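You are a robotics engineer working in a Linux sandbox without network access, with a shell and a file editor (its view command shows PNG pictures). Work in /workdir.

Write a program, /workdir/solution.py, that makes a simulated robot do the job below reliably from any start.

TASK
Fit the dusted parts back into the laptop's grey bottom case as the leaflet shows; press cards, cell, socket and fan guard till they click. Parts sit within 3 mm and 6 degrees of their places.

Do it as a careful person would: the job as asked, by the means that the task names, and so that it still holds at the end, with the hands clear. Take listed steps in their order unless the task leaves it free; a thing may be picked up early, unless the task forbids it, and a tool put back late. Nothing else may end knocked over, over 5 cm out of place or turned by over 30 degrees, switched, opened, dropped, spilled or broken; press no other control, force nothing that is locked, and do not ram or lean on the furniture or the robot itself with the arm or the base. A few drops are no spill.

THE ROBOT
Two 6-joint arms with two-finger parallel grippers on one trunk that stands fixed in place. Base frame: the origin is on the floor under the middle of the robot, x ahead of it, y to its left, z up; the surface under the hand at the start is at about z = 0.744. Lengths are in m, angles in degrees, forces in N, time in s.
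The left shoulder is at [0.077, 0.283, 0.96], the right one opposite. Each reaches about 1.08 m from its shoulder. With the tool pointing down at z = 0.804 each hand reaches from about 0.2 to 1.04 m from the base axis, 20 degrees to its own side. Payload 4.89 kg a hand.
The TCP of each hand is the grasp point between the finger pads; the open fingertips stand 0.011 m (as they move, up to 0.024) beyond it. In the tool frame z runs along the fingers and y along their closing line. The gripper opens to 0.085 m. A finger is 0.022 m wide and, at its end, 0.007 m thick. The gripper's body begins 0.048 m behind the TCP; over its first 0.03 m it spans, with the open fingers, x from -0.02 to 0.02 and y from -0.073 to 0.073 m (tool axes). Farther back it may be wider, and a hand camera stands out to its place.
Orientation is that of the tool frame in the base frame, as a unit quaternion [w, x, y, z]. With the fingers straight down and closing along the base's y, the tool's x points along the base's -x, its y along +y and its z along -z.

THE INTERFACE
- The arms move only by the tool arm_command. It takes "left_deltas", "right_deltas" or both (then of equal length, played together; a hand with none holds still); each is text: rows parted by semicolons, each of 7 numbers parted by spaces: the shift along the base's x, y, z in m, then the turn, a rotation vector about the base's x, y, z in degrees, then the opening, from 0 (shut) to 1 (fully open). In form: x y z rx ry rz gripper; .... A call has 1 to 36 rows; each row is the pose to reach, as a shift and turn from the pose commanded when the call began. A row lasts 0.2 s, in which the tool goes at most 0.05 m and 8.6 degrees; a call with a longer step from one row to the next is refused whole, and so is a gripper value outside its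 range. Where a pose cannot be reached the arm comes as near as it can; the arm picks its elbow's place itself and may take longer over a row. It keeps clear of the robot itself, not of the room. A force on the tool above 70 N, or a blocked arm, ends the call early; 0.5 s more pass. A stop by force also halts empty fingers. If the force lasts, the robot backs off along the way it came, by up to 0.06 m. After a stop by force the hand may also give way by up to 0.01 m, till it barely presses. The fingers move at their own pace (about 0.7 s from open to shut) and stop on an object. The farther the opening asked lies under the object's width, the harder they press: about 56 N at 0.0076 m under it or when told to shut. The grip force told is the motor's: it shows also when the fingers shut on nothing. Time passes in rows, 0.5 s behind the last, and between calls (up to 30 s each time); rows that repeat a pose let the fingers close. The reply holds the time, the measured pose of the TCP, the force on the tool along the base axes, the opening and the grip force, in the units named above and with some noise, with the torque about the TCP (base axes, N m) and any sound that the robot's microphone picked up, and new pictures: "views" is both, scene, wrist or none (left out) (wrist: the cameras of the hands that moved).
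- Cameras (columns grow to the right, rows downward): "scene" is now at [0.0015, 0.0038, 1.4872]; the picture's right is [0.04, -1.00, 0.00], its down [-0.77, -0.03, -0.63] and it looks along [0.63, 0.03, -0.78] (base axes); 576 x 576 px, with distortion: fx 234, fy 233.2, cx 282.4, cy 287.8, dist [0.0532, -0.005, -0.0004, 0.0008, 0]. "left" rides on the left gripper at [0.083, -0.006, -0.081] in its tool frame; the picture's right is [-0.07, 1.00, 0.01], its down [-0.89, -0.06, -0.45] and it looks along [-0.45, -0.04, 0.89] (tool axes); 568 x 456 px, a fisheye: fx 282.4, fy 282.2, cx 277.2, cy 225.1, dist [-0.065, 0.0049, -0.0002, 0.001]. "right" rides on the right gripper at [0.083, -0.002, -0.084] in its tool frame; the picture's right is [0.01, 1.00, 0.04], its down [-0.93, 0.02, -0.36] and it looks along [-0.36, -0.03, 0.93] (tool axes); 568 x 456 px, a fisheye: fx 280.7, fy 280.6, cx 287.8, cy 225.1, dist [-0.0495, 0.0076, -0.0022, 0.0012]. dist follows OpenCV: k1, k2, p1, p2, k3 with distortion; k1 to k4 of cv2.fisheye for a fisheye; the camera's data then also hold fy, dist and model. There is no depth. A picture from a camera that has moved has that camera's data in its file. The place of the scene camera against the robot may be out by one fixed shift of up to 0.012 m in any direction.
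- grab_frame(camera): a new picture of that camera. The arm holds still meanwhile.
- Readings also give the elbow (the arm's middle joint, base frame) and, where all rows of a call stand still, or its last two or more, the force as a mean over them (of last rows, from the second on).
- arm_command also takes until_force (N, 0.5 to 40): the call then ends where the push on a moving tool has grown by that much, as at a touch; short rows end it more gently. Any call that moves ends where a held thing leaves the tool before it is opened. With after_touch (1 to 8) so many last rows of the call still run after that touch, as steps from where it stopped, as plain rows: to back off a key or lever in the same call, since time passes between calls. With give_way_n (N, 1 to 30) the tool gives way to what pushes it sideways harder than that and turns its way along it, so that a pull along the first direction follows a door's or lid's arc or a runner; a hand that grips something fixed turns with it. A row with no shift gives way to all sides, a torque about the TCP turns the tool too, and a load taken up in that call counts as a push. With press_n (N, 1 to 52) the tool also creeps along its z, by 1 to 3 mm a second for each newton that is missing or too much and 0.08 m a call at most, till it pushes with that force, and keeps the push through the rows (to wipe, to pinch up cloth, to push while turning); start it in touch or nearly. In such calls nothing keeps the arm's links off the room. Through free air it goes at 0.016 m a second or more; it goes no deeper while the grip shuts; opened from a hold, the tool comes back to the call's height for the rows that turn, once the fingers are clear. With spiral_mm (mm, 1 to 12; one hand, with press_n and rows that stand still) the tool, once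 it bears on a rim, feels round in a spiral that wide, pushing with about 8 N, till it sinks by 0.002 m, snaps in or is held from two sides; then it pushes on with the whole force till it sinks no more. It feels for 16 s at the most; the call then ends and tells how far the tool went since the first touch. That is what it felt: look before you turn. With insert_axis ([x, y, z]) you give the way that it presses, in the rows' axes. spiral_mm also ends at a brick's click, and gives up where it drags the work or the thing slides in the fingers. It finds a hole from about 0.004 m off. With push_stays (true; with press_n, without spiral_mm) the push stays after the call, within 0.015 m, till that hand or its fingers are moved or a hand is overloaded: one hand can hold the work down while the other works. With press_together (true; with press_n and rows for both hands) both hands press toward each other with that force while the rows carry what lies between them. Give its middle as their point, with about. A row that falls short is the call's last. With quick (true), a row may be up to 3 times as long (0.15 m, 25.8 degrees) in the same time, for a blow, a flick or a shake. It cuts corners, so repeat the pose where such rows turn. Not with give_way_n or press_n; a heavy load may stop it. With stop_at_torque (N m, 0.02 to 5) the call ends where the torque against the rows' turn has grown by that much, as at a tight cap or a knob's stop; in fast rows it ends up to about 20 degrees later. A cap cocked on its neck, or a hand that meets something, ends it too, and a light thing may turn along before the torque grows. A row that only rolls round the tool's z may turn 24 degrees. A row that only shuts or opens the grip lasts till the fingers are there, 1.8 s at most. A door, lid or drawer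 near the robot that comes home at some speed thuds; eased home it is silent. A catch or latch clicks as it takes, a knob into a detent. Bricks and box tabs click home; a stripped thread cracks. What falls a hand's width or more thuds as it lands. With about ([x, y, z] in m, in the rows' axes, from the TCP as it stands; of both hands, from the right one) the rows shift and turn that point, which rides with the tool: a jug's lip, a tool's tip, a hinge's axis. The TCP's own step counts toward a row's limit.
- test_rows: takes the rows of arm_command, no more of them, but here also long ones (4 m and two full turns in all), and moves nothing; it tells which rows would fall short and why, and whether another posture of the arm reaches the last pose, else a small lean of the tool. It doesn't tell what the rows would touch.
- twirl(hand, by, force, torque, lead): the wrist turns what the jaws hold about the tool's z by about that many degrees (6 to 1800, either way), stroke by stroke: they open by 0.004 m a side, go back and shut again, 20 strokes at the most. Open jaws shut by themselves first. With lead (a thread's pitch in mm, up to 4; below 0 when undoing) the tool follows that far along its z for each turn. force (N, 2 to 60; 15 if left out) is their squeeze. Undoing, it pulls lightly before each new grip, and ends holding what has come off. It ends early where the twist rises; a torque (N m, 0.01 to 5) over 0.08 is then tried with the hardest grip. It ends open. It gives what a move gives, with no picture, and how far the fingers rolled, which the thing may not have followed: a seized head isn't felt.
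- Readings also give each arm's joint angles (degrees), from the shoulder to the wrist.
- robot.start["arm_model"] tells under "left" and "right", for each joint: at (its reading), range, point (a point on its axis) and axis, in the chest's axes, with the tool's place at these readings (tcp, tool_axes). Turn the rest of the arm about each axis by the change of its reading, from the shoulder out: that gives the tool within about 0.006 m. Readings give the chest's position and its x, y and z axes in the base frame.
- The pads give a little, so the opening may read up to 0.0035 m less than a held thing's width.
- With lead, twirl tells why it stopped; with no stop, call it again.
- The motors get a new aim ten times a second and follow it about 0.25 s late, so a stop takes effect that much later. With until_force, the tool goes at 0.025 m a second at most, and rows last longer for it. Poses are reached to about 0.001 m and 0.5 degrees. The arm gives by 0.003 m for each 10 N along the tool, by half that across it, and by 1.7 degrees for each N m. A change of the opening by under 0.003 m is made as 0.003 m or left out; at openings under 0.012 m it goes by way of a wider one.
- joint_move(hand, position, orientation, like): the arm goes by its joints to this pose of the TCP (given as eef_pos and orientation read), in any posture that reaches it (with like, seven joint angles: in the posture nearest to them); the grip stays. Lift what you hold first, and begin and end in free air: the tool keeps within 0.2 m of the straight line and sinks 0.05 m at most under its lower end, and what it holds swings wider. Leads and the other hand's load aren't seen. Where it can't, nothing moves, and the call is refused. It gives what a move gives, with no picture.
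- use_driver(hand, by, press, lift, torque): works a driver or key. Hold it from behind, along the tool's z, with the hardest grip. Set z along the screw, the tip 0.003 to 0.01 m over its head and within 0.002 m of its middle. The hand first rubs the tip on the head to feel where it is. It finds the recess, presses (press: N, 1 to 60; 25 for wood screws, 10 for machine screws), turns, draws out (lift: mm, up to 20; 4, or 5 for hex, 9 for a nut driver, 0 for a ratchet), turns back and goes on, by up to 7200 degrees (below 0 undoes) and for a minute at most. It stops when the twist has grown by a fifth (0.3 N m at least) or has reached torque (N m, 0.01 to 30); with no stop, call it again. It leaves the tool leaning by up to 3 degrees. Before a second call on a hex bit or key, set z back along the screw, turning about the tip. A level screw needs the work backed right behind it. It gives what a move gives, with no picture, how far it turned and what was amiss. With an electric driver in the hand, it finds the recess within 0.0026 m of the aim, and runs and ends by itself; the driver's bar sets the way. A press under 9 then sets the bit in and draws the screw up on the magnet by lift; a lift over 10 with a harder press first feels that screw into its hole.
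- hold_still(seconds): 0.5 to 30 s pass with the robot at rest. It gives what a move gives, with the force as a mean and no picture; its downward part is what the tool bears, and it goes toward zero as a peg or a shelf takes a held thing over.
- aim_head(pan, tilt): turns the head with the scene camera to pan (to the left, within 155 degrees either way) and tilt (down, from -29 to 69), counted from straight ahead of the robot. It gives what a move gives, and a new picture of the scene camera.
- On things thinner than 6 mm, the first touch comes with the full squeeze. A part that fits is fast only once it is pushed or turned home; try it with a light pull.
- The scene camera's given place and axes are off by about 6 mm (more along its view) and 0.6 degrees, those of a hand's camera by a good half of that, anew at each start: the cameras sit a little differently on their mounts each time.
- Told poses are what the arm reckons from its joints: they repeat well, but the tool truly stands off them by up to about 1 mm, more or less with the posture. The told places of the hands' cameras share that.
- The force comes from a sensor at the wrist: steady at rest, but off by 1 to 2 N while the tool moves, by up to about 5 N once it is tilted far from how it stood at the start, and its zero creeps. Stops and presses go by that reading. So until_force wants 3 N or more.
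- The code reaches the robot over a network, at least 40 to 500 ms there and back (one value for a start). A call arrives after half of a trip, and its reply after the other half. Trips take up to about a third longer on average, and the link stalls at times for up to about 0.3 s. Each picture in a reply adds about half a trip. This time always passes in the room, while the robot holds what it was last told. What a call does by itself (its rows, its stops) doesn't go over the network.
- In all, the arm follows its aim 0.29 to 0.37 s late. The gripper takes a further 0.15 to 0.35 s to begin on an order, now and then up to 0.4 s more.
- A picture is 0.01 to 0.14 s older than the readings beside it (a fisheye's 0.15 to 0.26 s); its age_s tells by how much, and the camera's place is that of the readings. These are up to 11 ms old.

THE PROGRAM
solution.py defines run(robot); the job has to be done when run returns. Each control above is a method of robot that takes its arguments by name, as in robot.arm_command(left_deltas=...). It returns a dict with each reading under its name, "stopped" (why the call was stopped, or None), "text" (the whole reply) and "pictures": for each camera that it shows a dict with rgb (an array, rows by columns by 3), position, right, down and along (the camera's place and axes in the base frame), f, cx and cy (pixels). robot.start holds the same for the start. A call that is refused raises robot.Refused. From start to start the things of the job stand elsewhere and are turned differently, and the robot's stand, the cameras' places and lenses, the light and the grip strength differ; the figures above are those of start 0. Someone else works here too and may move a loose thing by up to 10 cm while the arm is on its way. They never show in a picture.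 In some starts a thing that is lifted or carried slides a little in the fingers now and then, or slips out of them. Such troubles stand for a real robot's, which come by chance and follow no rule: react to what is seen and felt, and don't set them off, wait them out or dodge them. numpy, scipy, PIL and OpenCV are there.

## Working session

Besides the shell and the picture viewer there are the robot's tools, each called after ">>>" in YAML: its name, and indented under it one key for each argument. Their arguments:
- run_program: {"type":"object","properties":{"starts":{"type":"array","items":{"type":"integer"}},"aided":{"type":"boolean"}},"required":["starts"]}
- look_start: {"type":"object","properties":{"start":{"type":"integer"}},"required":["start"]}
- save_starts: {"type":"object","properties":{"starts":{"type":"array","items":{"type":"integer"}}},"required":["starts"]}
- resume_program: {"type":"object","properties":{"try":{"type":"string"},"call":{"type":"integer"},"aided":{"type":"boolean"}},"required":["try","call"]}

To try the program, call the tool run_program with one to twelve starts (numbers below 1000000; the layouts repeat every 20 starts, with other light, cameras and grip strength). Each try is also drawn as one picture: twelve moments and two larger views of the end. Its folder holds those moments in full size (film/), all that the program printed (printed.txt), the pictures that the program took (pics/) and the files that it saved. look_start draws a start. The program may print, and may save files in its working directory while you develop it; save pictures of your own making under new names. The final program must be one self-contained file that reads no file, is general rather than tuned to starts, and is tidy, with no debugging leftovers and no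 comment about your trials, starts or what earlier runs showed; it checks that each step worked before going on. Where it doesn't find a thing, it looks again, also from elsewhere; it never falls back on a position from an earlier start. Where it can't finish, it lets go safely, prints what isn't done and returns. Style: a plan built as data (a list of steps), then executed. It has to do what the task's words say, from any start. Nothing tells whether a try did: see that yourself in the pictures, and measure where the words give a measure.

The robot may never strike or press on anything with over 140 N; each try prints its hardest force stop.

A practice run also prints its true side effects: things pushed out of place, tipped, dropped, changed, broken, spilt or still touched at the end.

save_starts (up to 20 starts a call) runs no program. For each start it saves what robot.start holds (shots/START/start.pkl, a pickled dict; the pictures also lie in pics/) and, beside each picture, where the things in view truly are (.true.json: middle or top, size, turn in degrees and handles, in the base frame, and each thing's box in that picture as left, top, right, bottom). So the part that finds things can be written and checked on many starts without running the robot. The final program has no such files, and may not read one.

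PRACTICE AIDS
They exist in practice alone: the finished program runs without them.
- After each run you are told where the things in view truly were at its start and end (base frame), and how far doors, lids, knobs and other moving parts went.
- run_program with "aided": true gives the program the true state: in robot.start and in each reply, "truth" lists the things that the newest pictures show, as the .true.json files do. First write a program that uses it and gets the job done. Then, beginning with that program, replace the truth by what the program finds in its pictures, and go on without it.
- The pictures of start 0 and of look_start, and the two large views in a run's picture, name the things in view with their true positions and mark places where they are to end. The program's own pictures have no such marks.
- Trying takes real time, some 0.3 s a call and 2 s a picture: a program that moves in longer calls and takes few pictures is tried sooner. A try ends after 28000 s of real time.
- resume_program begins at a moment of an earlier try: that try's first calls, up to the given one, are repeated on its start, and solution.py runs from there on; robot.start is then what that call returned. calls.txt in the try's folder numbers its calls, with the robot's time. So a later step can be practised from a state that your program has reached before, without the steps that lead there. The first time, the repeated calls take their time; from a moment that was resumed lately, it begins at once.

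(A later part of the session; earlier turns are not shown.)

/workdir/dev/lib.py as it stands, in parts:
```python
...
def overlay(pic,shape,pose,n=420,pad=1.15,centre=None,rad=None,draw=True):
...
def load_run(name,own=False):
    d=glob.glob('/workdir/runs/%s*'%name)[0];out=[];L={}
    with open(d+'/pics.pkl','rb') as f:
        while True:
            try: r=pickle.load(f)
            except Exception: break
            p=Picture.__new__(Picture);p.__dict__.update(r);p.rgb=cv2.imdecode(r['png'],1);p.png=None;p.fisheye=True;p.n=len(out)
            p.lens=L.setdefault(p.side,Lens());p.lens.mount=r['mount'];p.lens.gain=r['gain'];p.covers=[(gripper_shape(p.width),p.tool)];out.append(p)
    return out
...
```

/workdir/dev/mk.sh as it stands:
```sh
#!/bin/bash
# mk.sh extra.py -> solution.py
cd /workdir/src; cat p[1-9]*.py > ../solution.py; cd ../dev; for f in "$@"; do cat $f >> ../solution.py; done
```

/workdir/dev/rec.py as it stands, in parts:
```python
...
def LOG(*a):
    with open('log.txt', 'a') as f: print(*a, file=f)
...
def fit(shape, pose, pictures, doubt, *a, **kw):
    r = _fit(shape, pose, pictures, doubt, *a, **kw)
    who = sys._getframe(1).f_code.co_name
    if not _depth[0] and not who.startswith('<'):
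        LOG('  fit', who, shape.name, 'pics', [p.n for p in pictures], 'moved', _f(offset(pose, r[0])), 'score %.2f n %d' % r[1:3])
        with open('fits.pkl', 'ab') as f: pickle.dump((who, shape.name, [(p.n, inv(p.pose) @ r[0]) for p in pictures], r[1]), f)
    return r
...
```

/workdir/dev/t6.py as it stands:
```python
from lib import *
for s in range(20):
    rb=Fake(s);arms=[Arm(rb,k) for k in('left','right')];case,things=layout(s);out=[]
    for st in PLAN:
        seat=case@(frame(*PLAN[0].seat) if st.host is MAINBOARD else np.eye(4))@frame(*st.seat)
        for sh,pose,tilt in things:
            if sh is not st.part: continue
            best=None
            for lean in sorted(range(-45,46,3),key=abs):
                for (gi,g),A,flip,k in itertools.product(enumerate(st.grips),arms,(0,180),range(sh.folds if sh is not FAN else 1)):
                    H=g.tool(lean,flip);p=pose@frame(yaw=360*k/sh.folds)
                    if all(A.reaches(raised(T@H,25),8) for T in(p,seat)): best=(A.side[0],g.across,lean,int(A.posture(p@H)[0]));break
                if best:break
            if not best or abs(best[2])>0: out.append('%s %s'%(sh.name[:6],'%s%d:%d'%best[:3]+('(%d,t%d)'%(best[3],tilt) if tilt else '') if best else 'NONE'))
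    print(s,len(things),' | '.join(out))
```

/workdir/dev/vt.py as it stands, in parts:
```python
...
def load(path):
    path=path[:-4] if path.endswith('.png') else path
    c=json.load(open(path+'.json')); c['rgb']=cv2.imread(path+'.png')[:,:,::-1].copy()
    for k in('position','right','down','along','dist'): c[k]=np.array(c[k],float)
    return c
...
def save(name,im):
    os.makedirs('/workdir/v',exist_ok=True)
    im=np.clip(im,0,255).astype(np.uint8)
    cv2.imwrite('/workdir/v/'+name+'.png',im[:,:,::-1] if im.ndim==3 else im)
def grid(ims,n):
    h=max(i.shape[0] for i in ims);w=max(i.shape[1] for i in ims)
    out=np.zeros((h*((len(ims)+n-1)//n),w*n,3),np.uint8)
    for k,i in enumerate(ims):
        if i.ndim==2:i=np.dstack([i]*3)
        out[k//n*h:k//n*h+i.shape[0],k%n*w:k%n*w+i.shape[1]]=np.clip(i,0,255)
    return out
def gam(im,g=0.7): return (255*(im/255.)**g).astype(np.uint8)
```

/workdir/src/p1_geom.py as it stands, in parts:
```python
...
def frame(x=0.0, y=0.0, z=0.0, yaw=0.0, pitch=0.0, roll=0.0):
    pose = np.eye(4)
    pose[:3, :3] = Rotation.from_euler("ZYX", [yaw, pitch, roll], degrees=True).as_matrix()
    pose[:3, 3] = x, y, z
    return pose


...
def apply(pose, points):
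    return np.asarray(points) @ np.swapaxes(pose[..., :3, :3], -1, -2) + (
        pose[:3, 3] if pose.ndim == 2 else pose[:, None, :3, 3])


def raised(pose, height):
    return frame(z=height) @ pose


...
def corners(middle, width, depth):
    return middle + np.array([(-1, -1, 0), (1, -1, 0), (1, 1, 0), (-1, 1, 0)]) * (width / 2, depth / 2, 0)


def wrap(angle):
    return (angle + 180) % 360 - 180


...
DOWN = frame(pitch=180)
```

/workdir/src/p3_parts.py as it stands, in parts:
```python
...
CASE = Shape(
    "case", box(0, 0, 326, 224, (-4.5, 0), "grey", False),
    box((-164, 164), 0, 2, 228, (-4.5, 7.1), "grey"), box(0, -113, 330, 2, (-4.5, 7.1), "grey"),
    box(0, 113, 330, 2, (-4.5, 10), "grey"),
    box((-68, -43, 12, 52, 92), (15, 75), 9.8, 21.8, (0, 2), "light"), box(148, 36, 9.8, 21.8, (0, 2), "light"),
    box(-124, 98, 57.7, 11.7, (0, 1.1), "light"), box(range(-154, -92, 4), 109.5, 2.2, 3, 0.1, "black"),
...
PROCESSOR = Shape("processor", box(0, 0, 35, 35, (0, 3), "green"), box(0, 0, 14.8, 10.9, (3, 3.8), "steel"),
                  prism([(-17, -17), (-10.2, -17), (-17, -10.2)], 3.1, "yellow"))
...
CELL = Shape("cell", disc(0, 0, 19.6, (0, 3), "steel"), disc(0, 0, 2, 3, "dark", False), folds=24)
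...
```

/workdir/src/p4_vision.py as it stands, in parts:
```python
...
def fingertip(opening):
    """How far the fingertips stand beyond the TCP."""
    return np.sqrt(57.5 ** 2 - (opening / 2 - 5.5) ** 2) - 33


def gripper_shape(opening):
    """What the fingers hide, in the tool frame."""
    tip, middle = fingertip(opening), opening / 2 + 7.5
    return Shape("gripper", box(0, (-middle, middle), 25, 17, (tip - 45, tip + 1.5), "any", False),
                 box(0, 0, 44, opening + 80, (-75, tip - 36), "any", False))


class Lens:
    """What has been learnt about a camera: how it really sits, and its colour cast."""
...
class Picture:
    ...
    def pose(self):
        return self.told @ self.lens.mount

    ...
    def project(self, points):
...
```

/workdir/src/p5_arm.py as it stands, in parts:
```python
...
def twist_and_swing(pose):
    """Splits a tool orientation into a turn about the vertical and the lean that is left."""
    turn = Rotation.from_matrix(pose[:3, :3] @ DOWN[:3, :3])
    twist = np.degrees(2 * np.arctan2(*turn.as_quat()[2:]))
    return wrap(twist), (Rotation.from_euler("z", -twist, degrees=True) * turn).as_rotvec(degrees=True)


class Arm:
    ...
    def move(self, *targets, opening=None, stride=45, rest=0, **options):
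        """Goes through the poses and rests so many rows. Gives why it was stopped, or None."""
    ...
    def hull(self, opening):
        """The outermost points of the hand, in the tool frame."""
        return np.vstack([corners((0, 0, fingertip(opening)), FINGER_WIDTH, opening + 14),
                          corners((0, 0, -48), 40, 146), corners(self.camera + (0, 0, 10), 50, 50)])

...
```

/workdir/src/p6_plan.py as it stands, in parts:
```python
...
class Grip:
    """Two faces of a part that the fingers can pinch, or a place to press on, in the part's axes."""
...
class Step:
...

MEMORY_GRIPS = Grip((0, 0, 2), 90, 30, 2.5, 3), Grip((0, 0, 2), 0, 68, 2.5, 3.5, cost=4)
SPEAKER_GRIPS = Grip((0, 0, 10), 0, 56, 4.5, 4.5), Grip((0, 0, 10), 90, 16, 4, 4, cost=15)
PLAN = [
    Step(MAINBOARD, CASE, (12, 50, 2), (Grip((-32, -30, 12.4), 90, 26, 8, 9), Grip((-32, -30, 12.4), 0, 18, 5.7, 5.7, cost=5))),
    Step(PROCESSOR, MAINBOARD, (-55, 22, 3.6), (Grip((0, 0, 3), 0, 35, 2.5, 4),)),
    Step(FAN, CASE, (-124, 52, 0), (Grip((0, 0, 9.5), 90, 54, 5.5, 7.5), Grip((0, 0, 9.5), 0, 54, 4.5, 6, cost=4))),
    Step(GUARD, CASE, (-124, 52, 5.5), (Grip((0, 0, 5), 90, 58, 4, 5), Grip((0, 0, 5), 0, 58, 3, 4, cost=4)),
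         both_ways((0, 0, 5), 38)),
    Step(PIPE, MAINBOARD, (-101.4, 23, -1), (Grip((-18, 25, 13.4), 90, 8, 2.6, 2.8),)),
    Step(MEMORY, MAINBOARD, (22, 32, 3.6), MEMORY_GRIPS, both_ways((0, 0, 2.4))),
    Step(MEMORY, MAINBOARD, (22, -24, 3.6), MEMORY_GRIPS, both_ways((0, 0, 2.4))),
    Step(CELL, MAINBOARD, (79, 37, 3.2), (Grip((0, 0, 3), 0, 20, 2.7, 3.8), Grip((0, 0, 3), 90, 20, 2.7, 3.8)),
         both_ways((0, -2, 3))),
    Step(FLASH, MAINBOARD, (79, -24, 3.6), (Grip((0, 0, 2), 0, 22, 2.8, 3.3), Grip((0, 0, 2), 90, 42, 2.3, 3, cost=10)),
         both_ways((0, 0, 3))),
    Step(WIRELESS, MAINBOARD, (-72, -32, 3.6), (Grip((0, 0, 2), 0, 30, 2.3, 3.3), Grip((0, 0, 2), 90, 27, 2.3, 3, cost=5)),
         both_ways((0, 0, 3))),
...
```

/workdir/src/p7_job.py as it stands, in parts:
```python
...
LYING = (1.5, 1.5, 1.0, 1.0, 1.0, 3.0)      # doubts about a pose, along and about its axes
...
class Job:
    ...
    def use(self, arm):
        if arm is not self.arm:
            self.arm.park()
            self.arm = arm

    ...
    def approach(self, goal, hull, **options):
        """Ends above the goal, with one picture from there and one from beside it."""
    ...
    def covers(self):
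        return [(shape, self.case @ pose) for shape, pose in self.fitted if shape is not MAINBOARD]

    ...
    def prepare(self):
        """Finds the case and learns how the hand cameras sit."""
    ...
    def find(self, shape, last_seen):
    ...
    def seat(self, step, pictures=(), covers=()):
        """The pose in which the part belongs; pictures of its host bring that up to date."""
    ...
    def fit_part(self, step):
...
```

```bash
cd /workdir/dev; cat > t8.py <<'E'
from lib import *
P=load_run('013')[2:]
tip=apply(P[0].pose,(0,-8,55));ims=[]
for p,(yaw,op) in zip(P[1:],((-90,35),(-90,0),(-45,35),(0,35))):
    im=cv2.resize(gam(p.rgb,.5),None,fx=2,fy=2,interpolation=cv2.INTER_CUBIC)
    T=frame(*tip+(0,0,23),yaw)@DOWN
    for s in(-1,1):
        c=apply(T,corners((0,s*(op/2+3.5),fingertip(op)),22,7))
        for q in p.project(c): cv2.circle(im,tuple(np.int32((q+.25)*2)),2,(255,0,0),-1)
    ims.append(im[60:500,220:940])
save('a',grid(ims,2))
E
python t8.py
```

```text
(no output)
```

View /workdir/v/a.png

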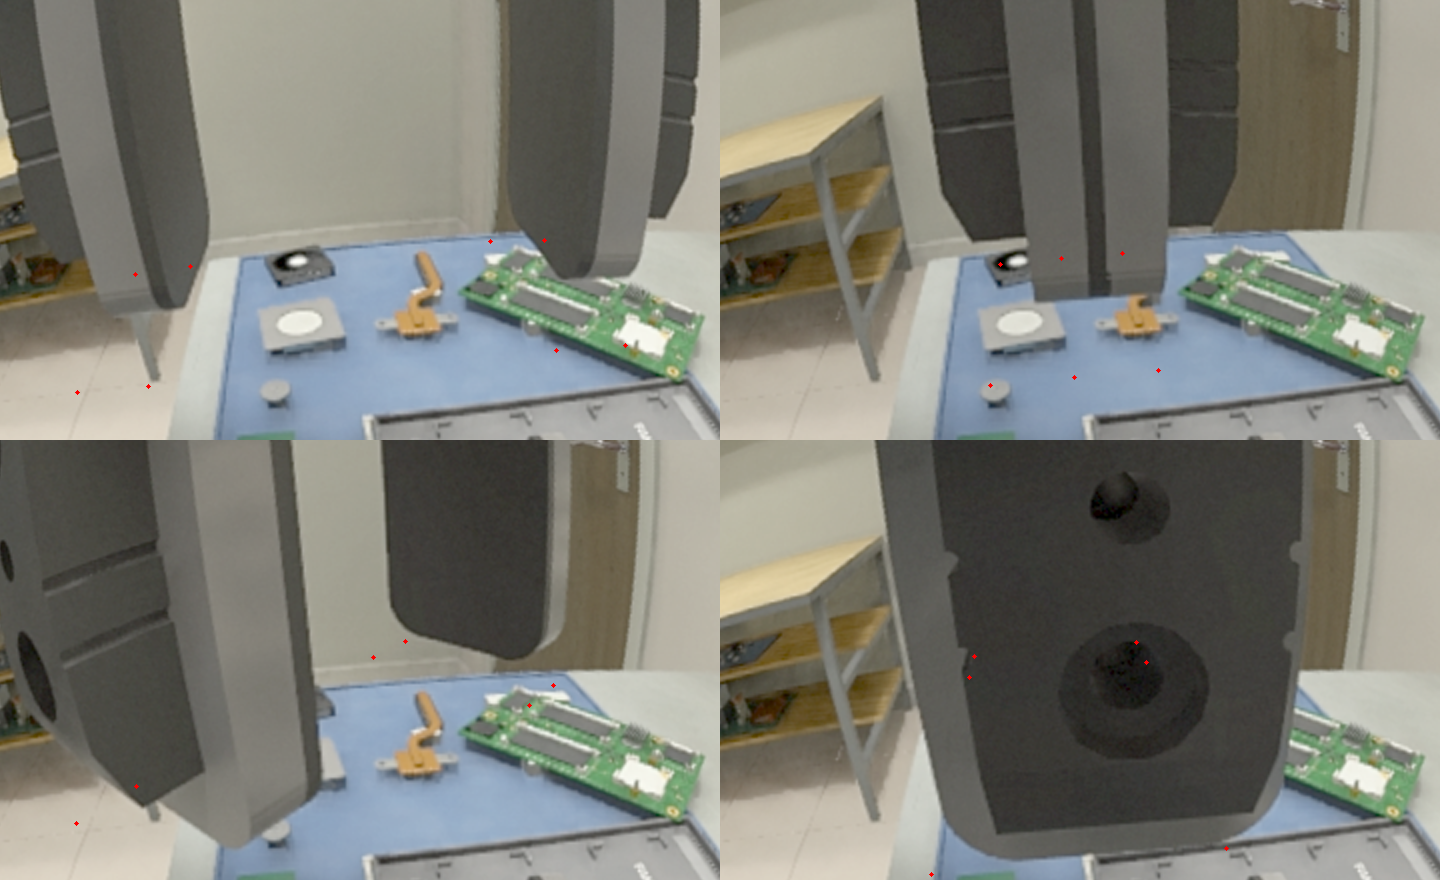

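```bash
cd /workdir/dev; head -5 ../runs/012_start4/calls.txt | cut -c1-150; cat >> rec.py <<'E'
class _Counter:
    def __init__(s, robot): s.robot, s.start, s.n = robot, robot.start, 0
    def __getattr__(s, k):
        f = getattr(s.robot, k)
        if k == 'Refused': return f
        def g(**kw):
            s.n += 1
            return f(**kw)
        return g
def _pic_state(p): return dict(rgb=p.rgb, told=p.told, focal=p.focal, middle=p.middle, dist=p.dist, fisheye=p.fisheye, tool=p.covers[0][1], n=p.n)
def save_state(job, name):
    pickle.dump(dict(case=job.case, fitted=[(s.name, p) for s, p in job.fitted], arm=job.arms.index(job.arm),
                     arms=[{k: v for k, v in a.__dict__.items() if k not in ('robot', 'lens', 'reply')} for a in job.arms], lens=[a.lens.__dict__ for a in job.arms],
                     views={job.arms.index(a): [_pic_state(p) for p in v] for a, v in job.views.items()}), open('state_%s.pkl' % name, 'wb'))
    LOG(' STATE', name, 'call', job.robot.n)
def load_state(robot, path):
    d = pickle.load(open(path, 'rb')); job = Job.__new__(Job); job.robot = robot; job.arms = []
    for a, l in zip(d['arms'], d['lens']):
        A = Arm.__new__(Arm); A.__dict__.update(a); A.robot = robot; A.lens = Lens(); A.lens.__dict__.update(l); A.reply = robot.start; job.arms.append(A)
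    job.case, job.arm = d['case'], job.arms[d['arm']]
    shapes = {s.name: s for s in globals().values() if isinstance(s, Shape)}
    job.fitted = [(shapes[n], p) for n, p in d['fitted']]; job.views = {}
    for k, v in d['views'].items():
        job.views[job.arms[k]] = []
        for r in v:
            p = Picture.__new__(Picture); p.__dict__.update(r); p.lens = job.arms[k].lens; p.covers = [(gripper_shape(85), r['tool'])]; job.views[job.arms[k]].append(p)
    return job
E
cat > x.py <<'E'
def run(robot):
    job=Job(_Counter(robot));job.prepare();save_state(job,'p')
    st=Step(CELL,CASE,(0,0,0),())
    for arm in job.arms[::-1]:
        job.use(arm)
        for yaw,op,at in ((90,30,(-20,-55)),(0,30,(-20,-55)),(-60,30,(-20,45)),(90,0,(-20,45)),(90,60,(-20,-55))):
            tool=frame(*at,0,yaw)@DOWN@frame(z=-fingertip(op))
            pics=job.approach(job.case@tool,arm.hull(op),opening=op);job.seat(st,pics)
            arm.move(raised(job.case@tool,5));arm.move(raised(job.case@tool,-5),stride=.7,until_force=3)
            print(arm.side,yaw,op,'touch at %.2f'%(arm.pose-job.case@tool)[2,3],'case z %.2f'%job.case[2,3],arm.force)
            arm.move(raised(arm.aim,15))
    step=PLAN[1];pose=job.find(PROCESSOR,None);tool=step.grips[0].tool(0,0)
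    pics=job.approach(pose@tool,arm.hull(45),opening=45);pose=fit(PROCESSOR,pose,pics,LYING,7)[0]
    for dz in (0,-.8,-1.6,-2.4,-3.2):
        arm.move(raised(pose@tool,10),opening=45,rest=2);arm.move(raised(pose@tool,dz),stride=3,until_force=4,rest=1)
        arm.move(opening=30,rest=4);print(dz,'%.2f'%(arm.pose-pose@tool)[2,3],arm.width,arm.reply['left_finger_force'],arm.force)
        arm.move(opening=45,rest=3)
E
./mk.sh rec.py x.py
```

```text
1 0.1 s grab_frame
2 0.2 s grab_frame
3 3.0 s arm_command
4 7.0 s arm_command
5 7.1 s grab_frame
```

>>> run_program:
  starts: [4]
  aided: true

```text
start 4: the program ran to its end; ended at 288 s after 154 calls; force stops 0; side effects: the hand isn't clear of lap cell; picture: runs/014_start4/film.png
truly, at the start (base frame, m): dusted mainboard middle [0.855, 0.288, 0.773], turned 135.0 degrees; laptop processor middle [0.607, 0.157, 0.764], turned 91.0 degrees; copper heat pipe middle [0.711, 0.331, 0.761], turned -88.0 degrees; laptop fan middle [0.622, 0.401, 0.759], turned -163.0 degrees; laptop battery middle [0.886, -0.295, 0.76], turned 88.0 degrees; laptop disk middle [0.773, -0.268, 0.767], turned 96.0 degrees; laptop speaker middle [0.668, -0.192, 0.759], turned 91.0 degrees; laptop speaker middle [0.63, -0.342, 0.759], turned -85.0 degrees; port board middle [0.781, -0.358, 0.767], turned 100.0 degrees; steel fan guard middle [0.625, 0.292, 0.763], turned -81.0 degrees; laptop memory card middle [0.611, 0.077, 0.763], turned 101.0 degrees; laptop memory card middle [0.621, -0.024, 0.763], turned 88.0 degrees; wireless card middle [0.62, -0.102, 0.763], turned -107.0 degrees; flash card middle [0.619, -0.165, 0.763], turned 90.0 degrees; clock cell middle [0.61, 0.215, 0.763], turned -108.0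 degrees; charging socket middle [0.634, -0.248, 0.76], turned 134.0 degrees
truly, at the end (base frame, m): dusted mainboard middle [0.855, 0.288, 0.773], turned 135.0 degrees; laptop processor middle [0.607, 0.157, 0.764], turned 92.0 degrees; copper heat pipe middle [0.696, 0.357, 0.761], turned -88.0 degrees; laptop fan middle [0.622, 0.401, 0.759], turned -163.0 degrees; laptop battery middle [0.886, -0.295, 0.76], turned 88.0 degrees; laptop disk middle [0.773, -0.268, 0.767], turned 96.0 degrees; laptop speaker middle [0.668, -0.192, 0.759], turned 91.0 degrees; laptop speaker middle [0.63, -0.342, 0.759], turned -85.0 degrees; port board middle [0.781, -0.358, 0.767], turned 100.0 degrees; steel fan guard middle [0.625, 0.292, 0.763], turned -81.0 degrees; laptop memory card middle [0.611, 0.077, 0.763], turned 101.0 degrees; laptop memory card middle [0.621, -0.024, 0.763], turned 88.0 degrees; wireless card middle [0.62, -0.102, 0.763], turned -107.0 degrees; flash card middle [0.619, -0.165, 0.763], turned 90.0 degrees; clock cell middle [0.61, 0.215, 0.763], turned -108.0 degrees; charging socket middle [0.634, -0.248, 0.76], turned 134.0 degrees
right 90 30 touch at 0.27 case z 757.72 [ 0.2 -0.6  1.3]
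right 0 30 touch at 0.01 case z 758.21 [ 0.7 -0.8  1.2]
right -60 30 touch at 0.02 case z 757.95 [ 0.  -1.6  0.9]
right 90 0 touch at -0.11 case z 758.04 [0.1 0.3 1.1]
right 90 60 touch at 0.31 case z 757.70 [ 0.4 -0.5  0.9]
left 90 30 touch at 0.96 case z 757.48 [0.5 0.1 1.1]
left 0 30 touch at 0.13 case z 757.86 [-0.2 -0.1  1.3]
left -60 30 touch at 0.39 case z 757.60 [ 0.6 -0.1  1.1]
left 90 0 touch at 0.16 case z 757.70 [0.4 0.2 0.8]
left 90 60 touch at 0.62 case z 757.46 [0.4 0.5 1.1]
0 0.13 34.7 19.7 [ 0.4 -0.5  0.3]
-0.8 -0.57 34.7 18.9 [ 0.3 -0.1  0.5]
-1.6 -1.47 34.7 18.9 [ 0.4 -0.1  0.5]
-2.4 -2.27 34.7 20.1 [0.1 0.2 0.4]
-3.2 -3.27 34.7 18.7 [ 0.  -0.2  0.3]
```

```bash
cd /workdir/runs/014_start4; grep -A9 "measure proc" log.txt | head -14; grep STATE log.txt; cd ../../dev; cat > show.py <<'E'
from lib import *
# show.py RUN who:part[:k] ...
d=glob.glob('/workdir/runs/%s*'%sys.argv[1])[0];P=load_run(sys.argv[1]);F=[]
with open(d+'/fits.pkl','rb') as f:
    while True:
        try:F.append(pickle.load(f))
        except Exception:break
shapes={s.name:s for s in list(globals().values()) if isinstance(s,Shape)}
ims=[];N=int(os.environ.get('N',380));pad=float(os.environ.get('PAD',1.6))
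for a in sys.argv[2:]:
    n,*w=a.split(':');n=int(n);p=P[n]
    c=[(f[3],f[1],T) for f in F for k,T in f[2] if k==n and (not w or w[0] in f[0] or w[0] in f[1])]
    if w and w[0]=='raw' or not c: ims.append(cv2.resize(gam(p.rgb),(N,N*456//568)));continue
    _,name,T=max(c,key=lambda e:e[0]-shapes[e[1]].radius/100)
    im=overlay(p,shapes[name],p.pose@T,N,pad if shapes[name].radius<80 else 1.05,draw=len(w)<2);cv2.putText(im,a,(4,14),0,.5,(255,255,0));ims.append(im)
save('a',grid(ims,int(os.environ.get('C',4))))
E
python show.py 012 40 41 43 45
```

```text
  measure processor pics [46, 47] at [606.  157.4 761.1] yaw 91.4 tilt 0.4 e 0.75 c 0.75
  measure processor pics [46, 47] at [606.  157.4 761. ] yaw -88.6 tilt 0.7 e 0.67 c 0.70
  measure processor pics [46, 47] at [605.9 157.4 761. ] yaw 1.5 tilt 1.3 e 0.47 c 0.66
  fit run processor pics [48, 49] moved -0.18 0.04 0.18 -0.05 0.07 -0.03 score 0.71 n 279
   mv t253 l {'opening': 45} z 794.9 err -0.36 0.12 -0.07 | 0.10 -0.17 0.14 F [0.4 0.  0.2] w 45.2 g 0  
   mv t255 l {'until_force': 4} z 785.0 err -0.36 -0.08 0.03 | 0.10 -0.17 0.14 F [ 0.4 -0.6  0.3] w 45.2 g 0  
   mv t257 l {'opening': 30} z 785.1 err -0.36 -0.08 0.13 | 0.10 -0.17 0.14 F [ 0.4 -0.5  0.3] w 34.7 g 20  
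   mv t259 l {'opening': 45} z 785.0 err -0.36 -0.08 0.03 | 0.10 -0.17 0.14 F [ 0.4 -0.2  0.3] w 45.2 g 0  
   mv t260 l {'opening': 45} z 795.1 err -0.36 -0.08 0.13 | 0.10 -0.17 0.14 F [ 0.4  0.1 -0.1] w 45.2 g 0  
   mv t262 l {'until_force': 4} z 784.3 err -0.36 -0.18 0.13 | 0.10 -0.17 0.14 F [ 0.2 -0.2  0.3] w 45.2 g 0  
   mv t264 l {'opening': 30} z 784.4 err -0.36 -0.28 0.23 | 0.10 -0.17 0.14 F [ 0.3 -0.1  0.5] w 34.7 g 19  
   mv t266 l {'opening': 45} z 784.4 err -0.36 -0.28 0.23 | 0.10 -0.17 0.14 F [0.2 0.2 0.4] w 45.2 g 0  
 STATE p call 52
```

View /workdir/v/a.png

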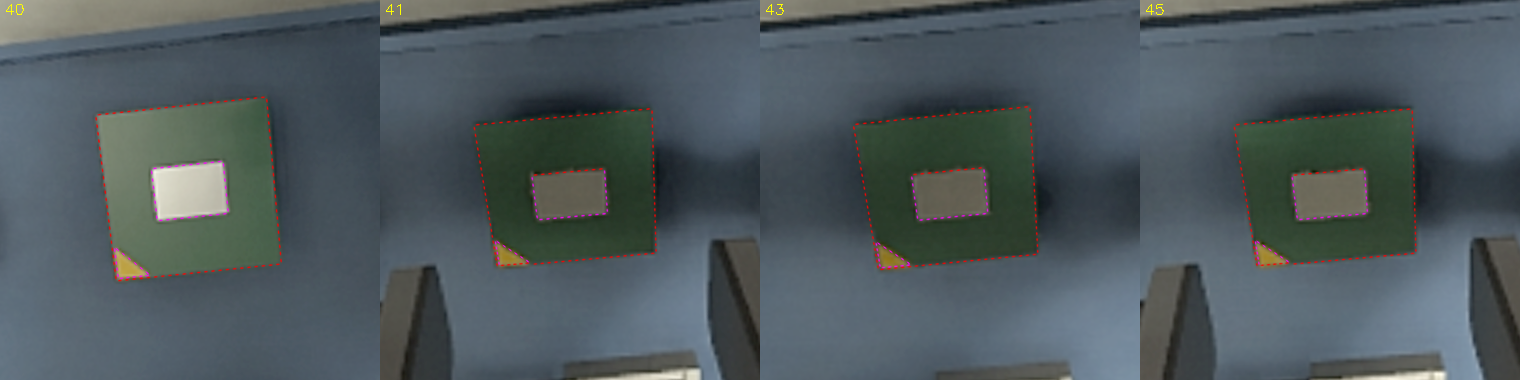

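```bash
cd /workdir/dev; cat > x.py <<'E'
def run(robot):
    job=load_state(_Counter(robot),'/workdir/runs/014_start4/state_p.pkl')
    def trial(name,pose,g,top):
        arm=job.arm;g=Grip(g.at,g.across,g.width);tool=min((g.tool(0,f) for f in(0,180)),key=lambda t:abs(wrap(twist_and_swing(pose@t)[0])))
        T=pose@tool;out=[]
        t2=T@frame(z=fingertip(g.width)-fingertip(top))
        arm.move(raised(t2,8),opening=top,rest=3);arm.move(raised(t2,-5),stride=.5,until_force=3);out.append('top %.2f'%(arm.pose-t2)[2,3])
        for dz in (0,-.5,-1,-1.5,-2,-2.5,-3,-3.5):
            arm.move(raised(T,8));arm.move(opening=g.width+8,rest=2);arm.move(raised(T,dz),stride=3,rest=1)
            arm.move(opening=g.width-5,rest=4);out.append('%.1f:%.1f/%.0f'%((arm.pose-T)[2,3],arm.width,arm.reply[arm.side+'_finger_force']))
            arm.move(opening=g.width+8,rest=3)
        arm.move(raised(T,20));print(name,*out)
    job.use(job.arms[0]);g=Grip((-54,-17.5,4),0,26)
    job.seat(PLAN[0],job.approach(job.case@g.tool(0,0),job.arm.hull(30),opening=30));trial('connector',job.case,g,8)
    for k,top in ((1,22),(5,22),(7,0),(9,24)):
        step=PLAN[k];pose=job.find(step.part,None);g=step.grips[0]
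        tool=min((g.tool(0,f) for f in(0,180)),key=lambda t:abs(wrap(twist_and_swing(pose@t)[0])))
        pose=fit(step.part,pose,job.approach(pose@tool,job.arm.hull(45),opening=45),LYING,7)[0]
        trial(step.part.name,pose,g,top)
E
./mk.sh rec.py x.py
```

```text
(no output)
```

>>> resume_program:
  try: "014_start4"
  call: 52
  aided: true

```text
start 4: the program ran to its end; ended at 622 s after 282 calls; force stops 0; side effects: none; picture: runs/015_start4/film.png
truly, at the start (base frame, m): dusted mainboard middle [0.855, 0.288, 0.773], turned 135.0 degrees; laptop processor middle [0.607, 0.157, 0.764], turned 91.0 degrees; copper heat pipe middle [0.711, 0.331, 0.761], turned -88.0 degrees; laptop fan middle [0.622, 0.401, 0.759], turned -163.0 degrees; laptop battery middle [0.886, -0.295, 0.76], turned 88.0 degrees; laptop disk middle [0.773, -0.268, 0.767], turned 96.0 degrees; laptop speaker middle [0.668, -0.192, 0.759], turned 91.0 degrees; laptop speaker middle [0.63, -0.342, 0.759], turned -85.0 degrees; port board middle [0.781, -0.358, 0.767], turned 100.0 degrees; steel fan guard middle [0.625, 0.292, 0.763], turned -81.0 degrees; laptop memory card middle [0.611, 0.077, 0.763], turned 101.0 degrees; laptop memory card middle [0.621, -0.024, 0.763], turned 88.0 degrees; wireless card middle [0.62, -0.102, 0.763], turned -107.0 degrees; flash card middle [0.619, -0.165, 0.763], turned 90.0 degrees; clock cell middle [0.61, 0.215, 0.763], turned -108.0 degrees; charging socket middle [0.634, -0.248, 0.76], turned 134.0 degrees
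truly, at the end (base frame, m): dusted mainboard middle [0.855, 0.288, 0.773], turned 135.0 degrees; laptop processor middle [0.608, 0.164, 0.764], turned 100.0 degrees; copper heat pipe middle [0.696, 0.357, 0.761], turned -88.0 degrees; laptop fan middle [0.623, 0.401, 0.759], turned -163.0 degrees; laptop battery middle [0.886, -0.295, 0.76], turned 88.0 degrees; laptop disk middle [0.773, -0.268, 0.767], turned 96.0 degrees; laptop speaker middle [0.668, -0.192, 0.759], turned 91.0 degrees; laptop speaker middle [0.63, -0.342, 0.759], turned -85.0 degrees; port board middle [0.781, -0.358, 0.767], turned 100.0 degrees; steel fan guard middle [0.625, 0.292, 0.763], turned -81.0 degrees; laptop memory card middle [0.612, 0.077, 0.763], turned 101.0 degrees; laptop memory card middle [0.621, -0.024, 0.763], turned 88.0 degrees; wireless card middle [0.623, -0.093, 0.763], turned -104.0 degrees; flash card middle [0.619, -0.165, 0.763], turned 90.0 degrees; clock cell middle [0.61, 0.215, 0.763], turned -103.0 degrees; charging socket middle [0.634, -0.248, 0.76], turned 134.0 degrees
connector top 0.24 0.4:21.1/0 0.5:21.1/0 0.4:21.1/0 0.3:20.5/0 0.4:21.5/0 -2.2:26.1/20 -2.8:26.1/20 -3.5:26.1/20
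processor top 0.43 0.7:30.4/0 0.7:30.4/0 0.6:30.4/0 -1.9:34.7/19 -2.1:30.0/0 -2.9:30.0/0 -2.9:30.0/0 -3.1:30.0/1
memory card top -0.03 0.2:25.1/0 0.3:25.1/0 0.1:25.1/0 0.1:25.1/0 -1.4:25.1/0 -2.7:30.0/19 -2.8:30.0/19 -3.3:30.0/20
cell top 1.10 0.8:14.9/0 -0.3:14.9/0 -0.7:15.2/0 -1.4:19.1/18 -1.9:19.1/19 -3.0:19.5/19 -3.0:19.5/20 -3.7:19.5/19
wireless card top -0.30 0.2:25.1/0 0.2:25.1/0 0.2:22.1/0 -0.6:24.8/0 -0.1:24.8/0 -1.8:24.8/0 -1.8:24.8/1 -1.6:25.1/0
```

```bash
cd /workdir/runs/015_start4; grep -n "mv" log.txt | sed -n '18,24p;62,74p' | cut -c1-130; tail -22 log.txt | head -16 | cut -c1-130
```

```text
19:   mv t157 l {} z 793.5 err 0.04 0.56 -0.29 | 0.20 -0.01 0.29 F [ 0.1 -0.4 -0.2] w 34.3 g 0  
20:   mv t158 l {'opening': 34} z 793.6 err 0.04 0.56 -0.19 | 0.20 -0.01 0.29 F [ 0.3 -0.3 -0.2] w 34.3 g 0  
21:   mv t160 l {} z 783.8 err 0.14 0.26 -0.49 | 0.20 -0.01 0.29 F [ 0.1 -0.5  1. ] w 34.3 g 0  
22:   mv t163 l {'opening': 21} z 786.1 err 0.44 -0.34 1.81 | 0.09 -0.24 0.29 F [-0.4 -1.3  3.8] w 20.5 g 0  
23:   mv t165 l {'opening': 34} z 784.2 err 0.44 0.66 -0.09 | 0.09 -0.24 0.29 F [0.1 0.  0.3] w 34.3 g 0  
24:   mv t166 l {} z 793.5 err 0.24 0.56 -0.29 | 0.09 -0.24 0.29 F [-0.2  0.3 -0.2] w 34.3 g 0  
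25:   mv t167 l {'opening': 34} z 793.2 err 0.24 0.56 -0.59 | 0.09 -0.24 0.29 F [-0.1  0.  -0.1] w 34.3 g 0  
67:   mv t249 l {'opening': 43} z 795.1 err 0.13 -0.18 -0.06 | 0.12 -0.19 0.38 F [0.  0.3 0.7] w 43.2 g 0  
68:   mv t250 l {} z 785.2 err 0.03 -0.48 -0.46 | 0.12 -0.07 0.38 F [0.3 0.2 0.6] w 43.2 g 0  
69:   mv t253 l {'opening': 30} z 785.3 err 0.03 -0.48 -0.36 | 0.12 -0.07 0.38 F [0.2 0.2 0.6] w 34.7 g 19  
70:   mv t254 l {'opening': 43} z 785.3 err 0.03 -0.48 -0.36 | 0.12 -0.07 0.38 F [0.1 0.2 0.6] w 43.2 g 0  
71:   mv t256 l {} z 795.2 err -0.07 -0.38 0.04 | 0.12 -0.19 0.38 F [ 0.2  0.  -0.2] w 43.2 g 0  
72:   mv t257 l {'opening': 43} z 795.1 err -0.07 -0.38 -0.06 | 0.12 -0.07 0.38 F [0.3 0.2 0. ] w 43.2 g 0  
73:   mv t259 l {} z 785.3 err -0.07 -0.48 0.14 | 0.12 -0.07 0.38 F [0.  0.5 0.2] w 43.2 g 0  
74:   mv t261 l {'opening': 30} z 785.1 err -0.07 -0.38 -0.06 | 0.23 -0.07 0.38 F [ 0.1 -0.3  0.4] w 30.0 g 0  
75:   mv t263 l {'opening': 43} z 785.1 err -0.07 -0.38 -0.06 | 0.23 -0.07 0.38 F [ 0.1 -0.2  0.3] w 42.9 g 0  
76:   mv t264 l {} z 795.4 err 0.03 -0.28 0.24 | 0.23 -0.07 0.38 F [ 0.3 -0.2 -0.1] w 42.9 g 0  
77:   mv t265 l {'opening': 43} z 795.3 err 0.03 -0.28 0.14 | 0.23 -0.07 0.38 F [ 0.2 -0.2 -0.2] w 42.9 g 0  
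78:   mv t267 l {} z 784.3 err 0.23 -0.38 -0.36 | 0.23 -0.07 0.38 F [ 0.2 -0.2  0.7] w 42.9 g 0  
79:   mv t269 l {'opening': 30} z 784.3 err 0.23 -0.38 -0.36 | 0.23 -0.07 0.38 F [ 0.4 -0.1  0.5] w 30.0 g 0  
   mv t584 r {'opening': 38} z 785.5 err 0.34 0.26 -0.08 | 0.14 0.19 -0.18 F [-0.3 -1.2  1. ] w 38.0 g 0  
   mv t585 r {} z 795.1 err 0.24 0.36 0.02 | 0.14 0.19 -0.18 F [-0.8 -0.1  0.4] w 38.0 g 0  
   mv t586 r {'opening': 38} z 794.8 err 0.24 0.36 -0.28 | 0.14 0.19 -0.18 F [-0.8 -0.1  0.4] w 38.0 g 0  
   mv t588 r {} z 785.0 err 0.34 0.46 -0.08 | 0.14 0.19 -0.18 F [-0.4 -0.6  1.3] w 38.0 g 0  
   mv t594 r {'opening': 25} z 787.0 err 0.64 0.56 1.92 | 0.01 0.09 -0.18 F [-0.7 -0.6  5.3] w 24.8 g 0  
   mv t597 r {'opening': 38} z 787.1 err 0.64 0.56 2.02 | 0.02 0.20 -0.18 F [-0.1 -0.6  0.3] w 38.0 g 0  
   mv t598 r {} z 795.6 err 0.54 0.26 0.52 | 0.01 0.09 -0.18 F [-0.2 -0.6  0.3] w 38.0 g 0  
   mv t599 r {'opening': 38} z 795.4 err 0.54 0.26 0.32 | 0.02 0.20 -0.18 F [-0.1 -0.4  0.1] w 38.0 g 0  
   mv t601 r {} z 784.9 err 0.34 0.56 0.32 | 0.02 0.20 -0.18 F [ 0.7 -0.9  1. ] w 38.0 g 0  
   mv t603 r {'opening': 25} z 785.3 err 0.04 0.96 0.72 | -0.12 -0.01 -0.30 F [-0.5 -0.6  3.2] w 24.8 g 0 stopped in row 5 (right 
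   mv t605 r {'opening': 38} z 785.3 err 0.00 0.00 0.00 | 0.00 0.00 0.00 F [-0.1 -0.8  0.9] w 37.6 g 0  
   mv t606 r {} z 795.0 err 0.44 -0.64 -0.08 | -0.01 -0.02 -0.30 F [ 0.  -1.1  0.6] w 37.6 g 0  
   mv t607 r {'opening': 38} z 794.8 err 0.34 -0.64 -0.28 | -0.11 0.11 -0.30 F [ 0.2 -1.1  0.6] w 37.6 g 0  
   mv t609 r {} z 784.1 err 0.04 -0.64 0.02 | -0.11 0.11 -0.30 F [-0.2 -0.7  1. ] w 37.6 g 0  
   mv t611 r {'opening': 25} z 785.3 err 0.24 -0.24 1.22 | -0.01 -0.03 0.29 F [ 0.2 -0.1  3.3] w 24.8 g 1  
   mv t613 r {'opening': 38} z 784.3 err 0.24 -0.24 0.22 | -0.01 -0.03 0.29 F [-0.2 -0.9  0.4] w 38.0 g 0  
```

```bash
cd /workdir; grep -h "row 5" runs/015_start4/texts.txt | cut -c1-400; python - <<'E'
s=open('/workdir/src/p6_plan.py').read()
s=s.replace("MEMORY_GRIPS = Grip((0, 0, 2), 90, 30, 2.5, 3), Grip((0, 0, 2), 0, 68, 2.5, 3.5, cost=4)","MEMORY_GRIPS = Grip((0, 0, 2), 0, 68, 4, 4.5), Grip((0, 0, 2), 90, 30, 3.7, 4, cost=10)")
s=s.replace("Grip((0, 0, 3), 0, 35, 2.5, 4)","Grip((0, 0, 3), 0, 35, 4.5, 5.5)")
s=s.replace("(Grip((0, 0, 5), 90, 58, 4, 5), Grip((0, 0, 5), 0, 58, 3, 4, cost=4))","(Grip((0, 0, 5), 90, 58, 4.5, 5.5), Grip((0, 0, 5), 0, 58, 4, 4.5, cost=4))")
s=s.replace("(Grip((-18, 25, 13.4), 90, 8, 2.6, 2.8),)","(Grip((46.4, -1, 9.8), 90, 62, 5, 6.5),)")
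s=s.replace("20, 2.7, 3.8","20, 4.2, 5")
s=s.replace("22, 2.8, 3.3","22, 4, 4.5").replace("42, 2.3, 3,","42, 3.7, 4,").replace("30, 2.3, 3.3","30, 4, 4.5").replace("27, 2.3, 3, cost=5","27, 3.7, 4, cost=10")
open('/workdir/src/p6_plan.py','w').write(s)
E
cd dev; python t6.py; cat >> rec.py <<'E'
_fit_part = Job.fit_part
def _fit_part_saving(self, step):
    r = _fit_part(self, step)
    if isinstance(self.robot, _Counter): save_state(self, str(PLAN.index(step)))
    return r
Job.fit_part = _fit_part_saving
E
cat > res.sh <<'E'
#!/bin/bash
# res.sh RUN STATE FROM TO : builds a solution that resumes; prints the call number
d=$(ls -d /workdir/runs/$1*); n=$(grep "STATE $2 " $d/log.txt | awk '{print $4}'); echo $(basename $d) call $n
cat > x.py <<F
def run(robot):
    job=load_state(_Counter(robot),'$d/state_$2.pkl');job.robot.n=$n
    for step in PLAN[$3:$4]: job.fit_part(step)
F
./mk.sh rec.py x.py
E
chmod +x res.sh; ./res.sh 014 p 0 16
```

```text
{'opening': 25, 'rest': 4} ['time_s: 602.9', "right joints allow a turn about the tool's z of: [140.0, -210.0]", 'stopped in row 5 (right hand): the held thing left the tool; the commanded pose is now the measured one']
0 15 memory l0:-3 | memory l0:-3 | socket r0:-3
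1 16 
2 16 proces l0:-6 | heat p l90:9 | memory l0:-15 | memory l0:-15 | cell r0:-9 | socket r0:-6
3 16 
4 16 
5 16 mainbo NONE | proces r0:-18 | fan l0:-6 | fan gu l0:-6 | heat p l90:42 | memory r0:-15 | memory r0:-15 | cell r0:-12 | wirele r0:-6 | socket r0:-9 | disk r0:6(154,t6)
6 14 mainbo r90:-3 | proces l0:-12 | heat p l90:18(199,t10) | memory r0:-24 | memory r0:-12 | socket r0:-9 | batter NONE
7 15 mainbo l0:-3 | proces l0:-12 | memory r0:-6 | memory r0:-6 | cell r0:-3
8 16 heat p l90:15
9 16 
10 16 
11 16 
12 16 cell l0:-3
13 16 
14 15 cell r0:-3
15 16 memory l0:-3 | memory l0:-3 | cell r0:-6 | socket r0:-3
16 16 memory r0:-3 | memory r0:-3 | cell r0:-3
17 16 proces l0:-3 | heat p l90:3
18 16 mainbo l0:-6
19 16 heat p l90:21
014_start4 call 52
```

>>> resume_program:
  try: "014_start4"
  call: 52
  aided: true

```text
start 4: the program ran to its end; ended at 1221 s after 604 calls; force stops 0; side effects: none; picture: runs/016_start4/film.png
truly, at the start (base frame, m): dusted mainboard middle [0.855, 0.288, 0.773], turned 135.0 degrees; laptop processor middle [0.607, 0.157, 0.764], turned 91.0 degrees; copper heat pipe middle [0.711, 0.331, 0.761], turned -88.0 degrees; laptop fan middle [0.622, 0.401, 0.759], turned -163.0 degrees; laptop battery middle [0.886, -0.295, 0.76], turned 88.0 degrees; laptop disk middle [0.773, -0.268, 0.767], turned 96.0 degrees; laptop speaker middle [0.668, -0.192, 0.759], turned 91.0 degrees; laptop speaker middle [0.63, -0.342, 0.759], turned -85.0 degrees; port board middle [0.781, -0.358, 0.767], turned 100.0 degrees; steel fan guard middle [0.625, 0.292, 0.763], turned -81.0 degrees; laptop memory card middle [0.611, 0.077, 0.763], turned 101.0 degrees; laptop memory card middle [0.621, -0.024, 0.763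], turned 88.0 degrees; wireless card middle [0.62, -0.102, 0.763], turned -107.0 degrees; flash card middle [0.619, -0.165, 0.763], turned 90.0 degrees; clock cell middle [0.61, 0.215, 0.763], turned -108.0 degrees; charging socket middle [0.634, -0.248, 0.76], turned 134.0 degrees
truly, at the end (base frame, m): dusted mainboard middle [0.839, 0.007, 0.768], turned -88.0 degrees; laptop processor middle [0.858, 0.064, 0.767], turned -88.0 degrees; copper heat pipe middle [0.696, 0.353, 0.761], turned -83.0 degrees; laptop fan middle [0.837, 0.143, 0.764], turned -88.0 degrees; laptop battery middle [0.739, 0.069, 0.765], turned -88.0 degrees; laptop disk middle [0.742, -0.09, 0.768], turned -88.0 degrees; laptop speaker middle [0.688, 0.125, 0.764], turned 92.0 degrees; laptop speaker middle [0.694, -0.098, 0.767], turned -88.0 degrees; port board middle [0.828, -0.118, 0.766], turned -88.0 degrees; steel fan guard middle [0.837, 0.143, 0.768], turned -88.0 degrees; laptop memory card middle [0.871, -0.014, 0.766], turned -89.0 degrees; laptop memory card middle [0.816, -0.016, 0.766], turned -88.0 degrees; wireless card middle [0.805, 0.078, 0.766], turned -87.0 degrees; flash card middle [0.817, -0.073, 0.766], turned -87.0 degrees; clock cell middle [0.878, -0.071, 0.766], turned -104.0 degrees; blue work tray middle [0.748, 0.017, 0.757], turned -88.0 degrees
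heat pipe: it has shifted in the fingers
heat pipe: something is in the fingers' way
socket: it has shifted in the fingers
socket: it has been moved
```

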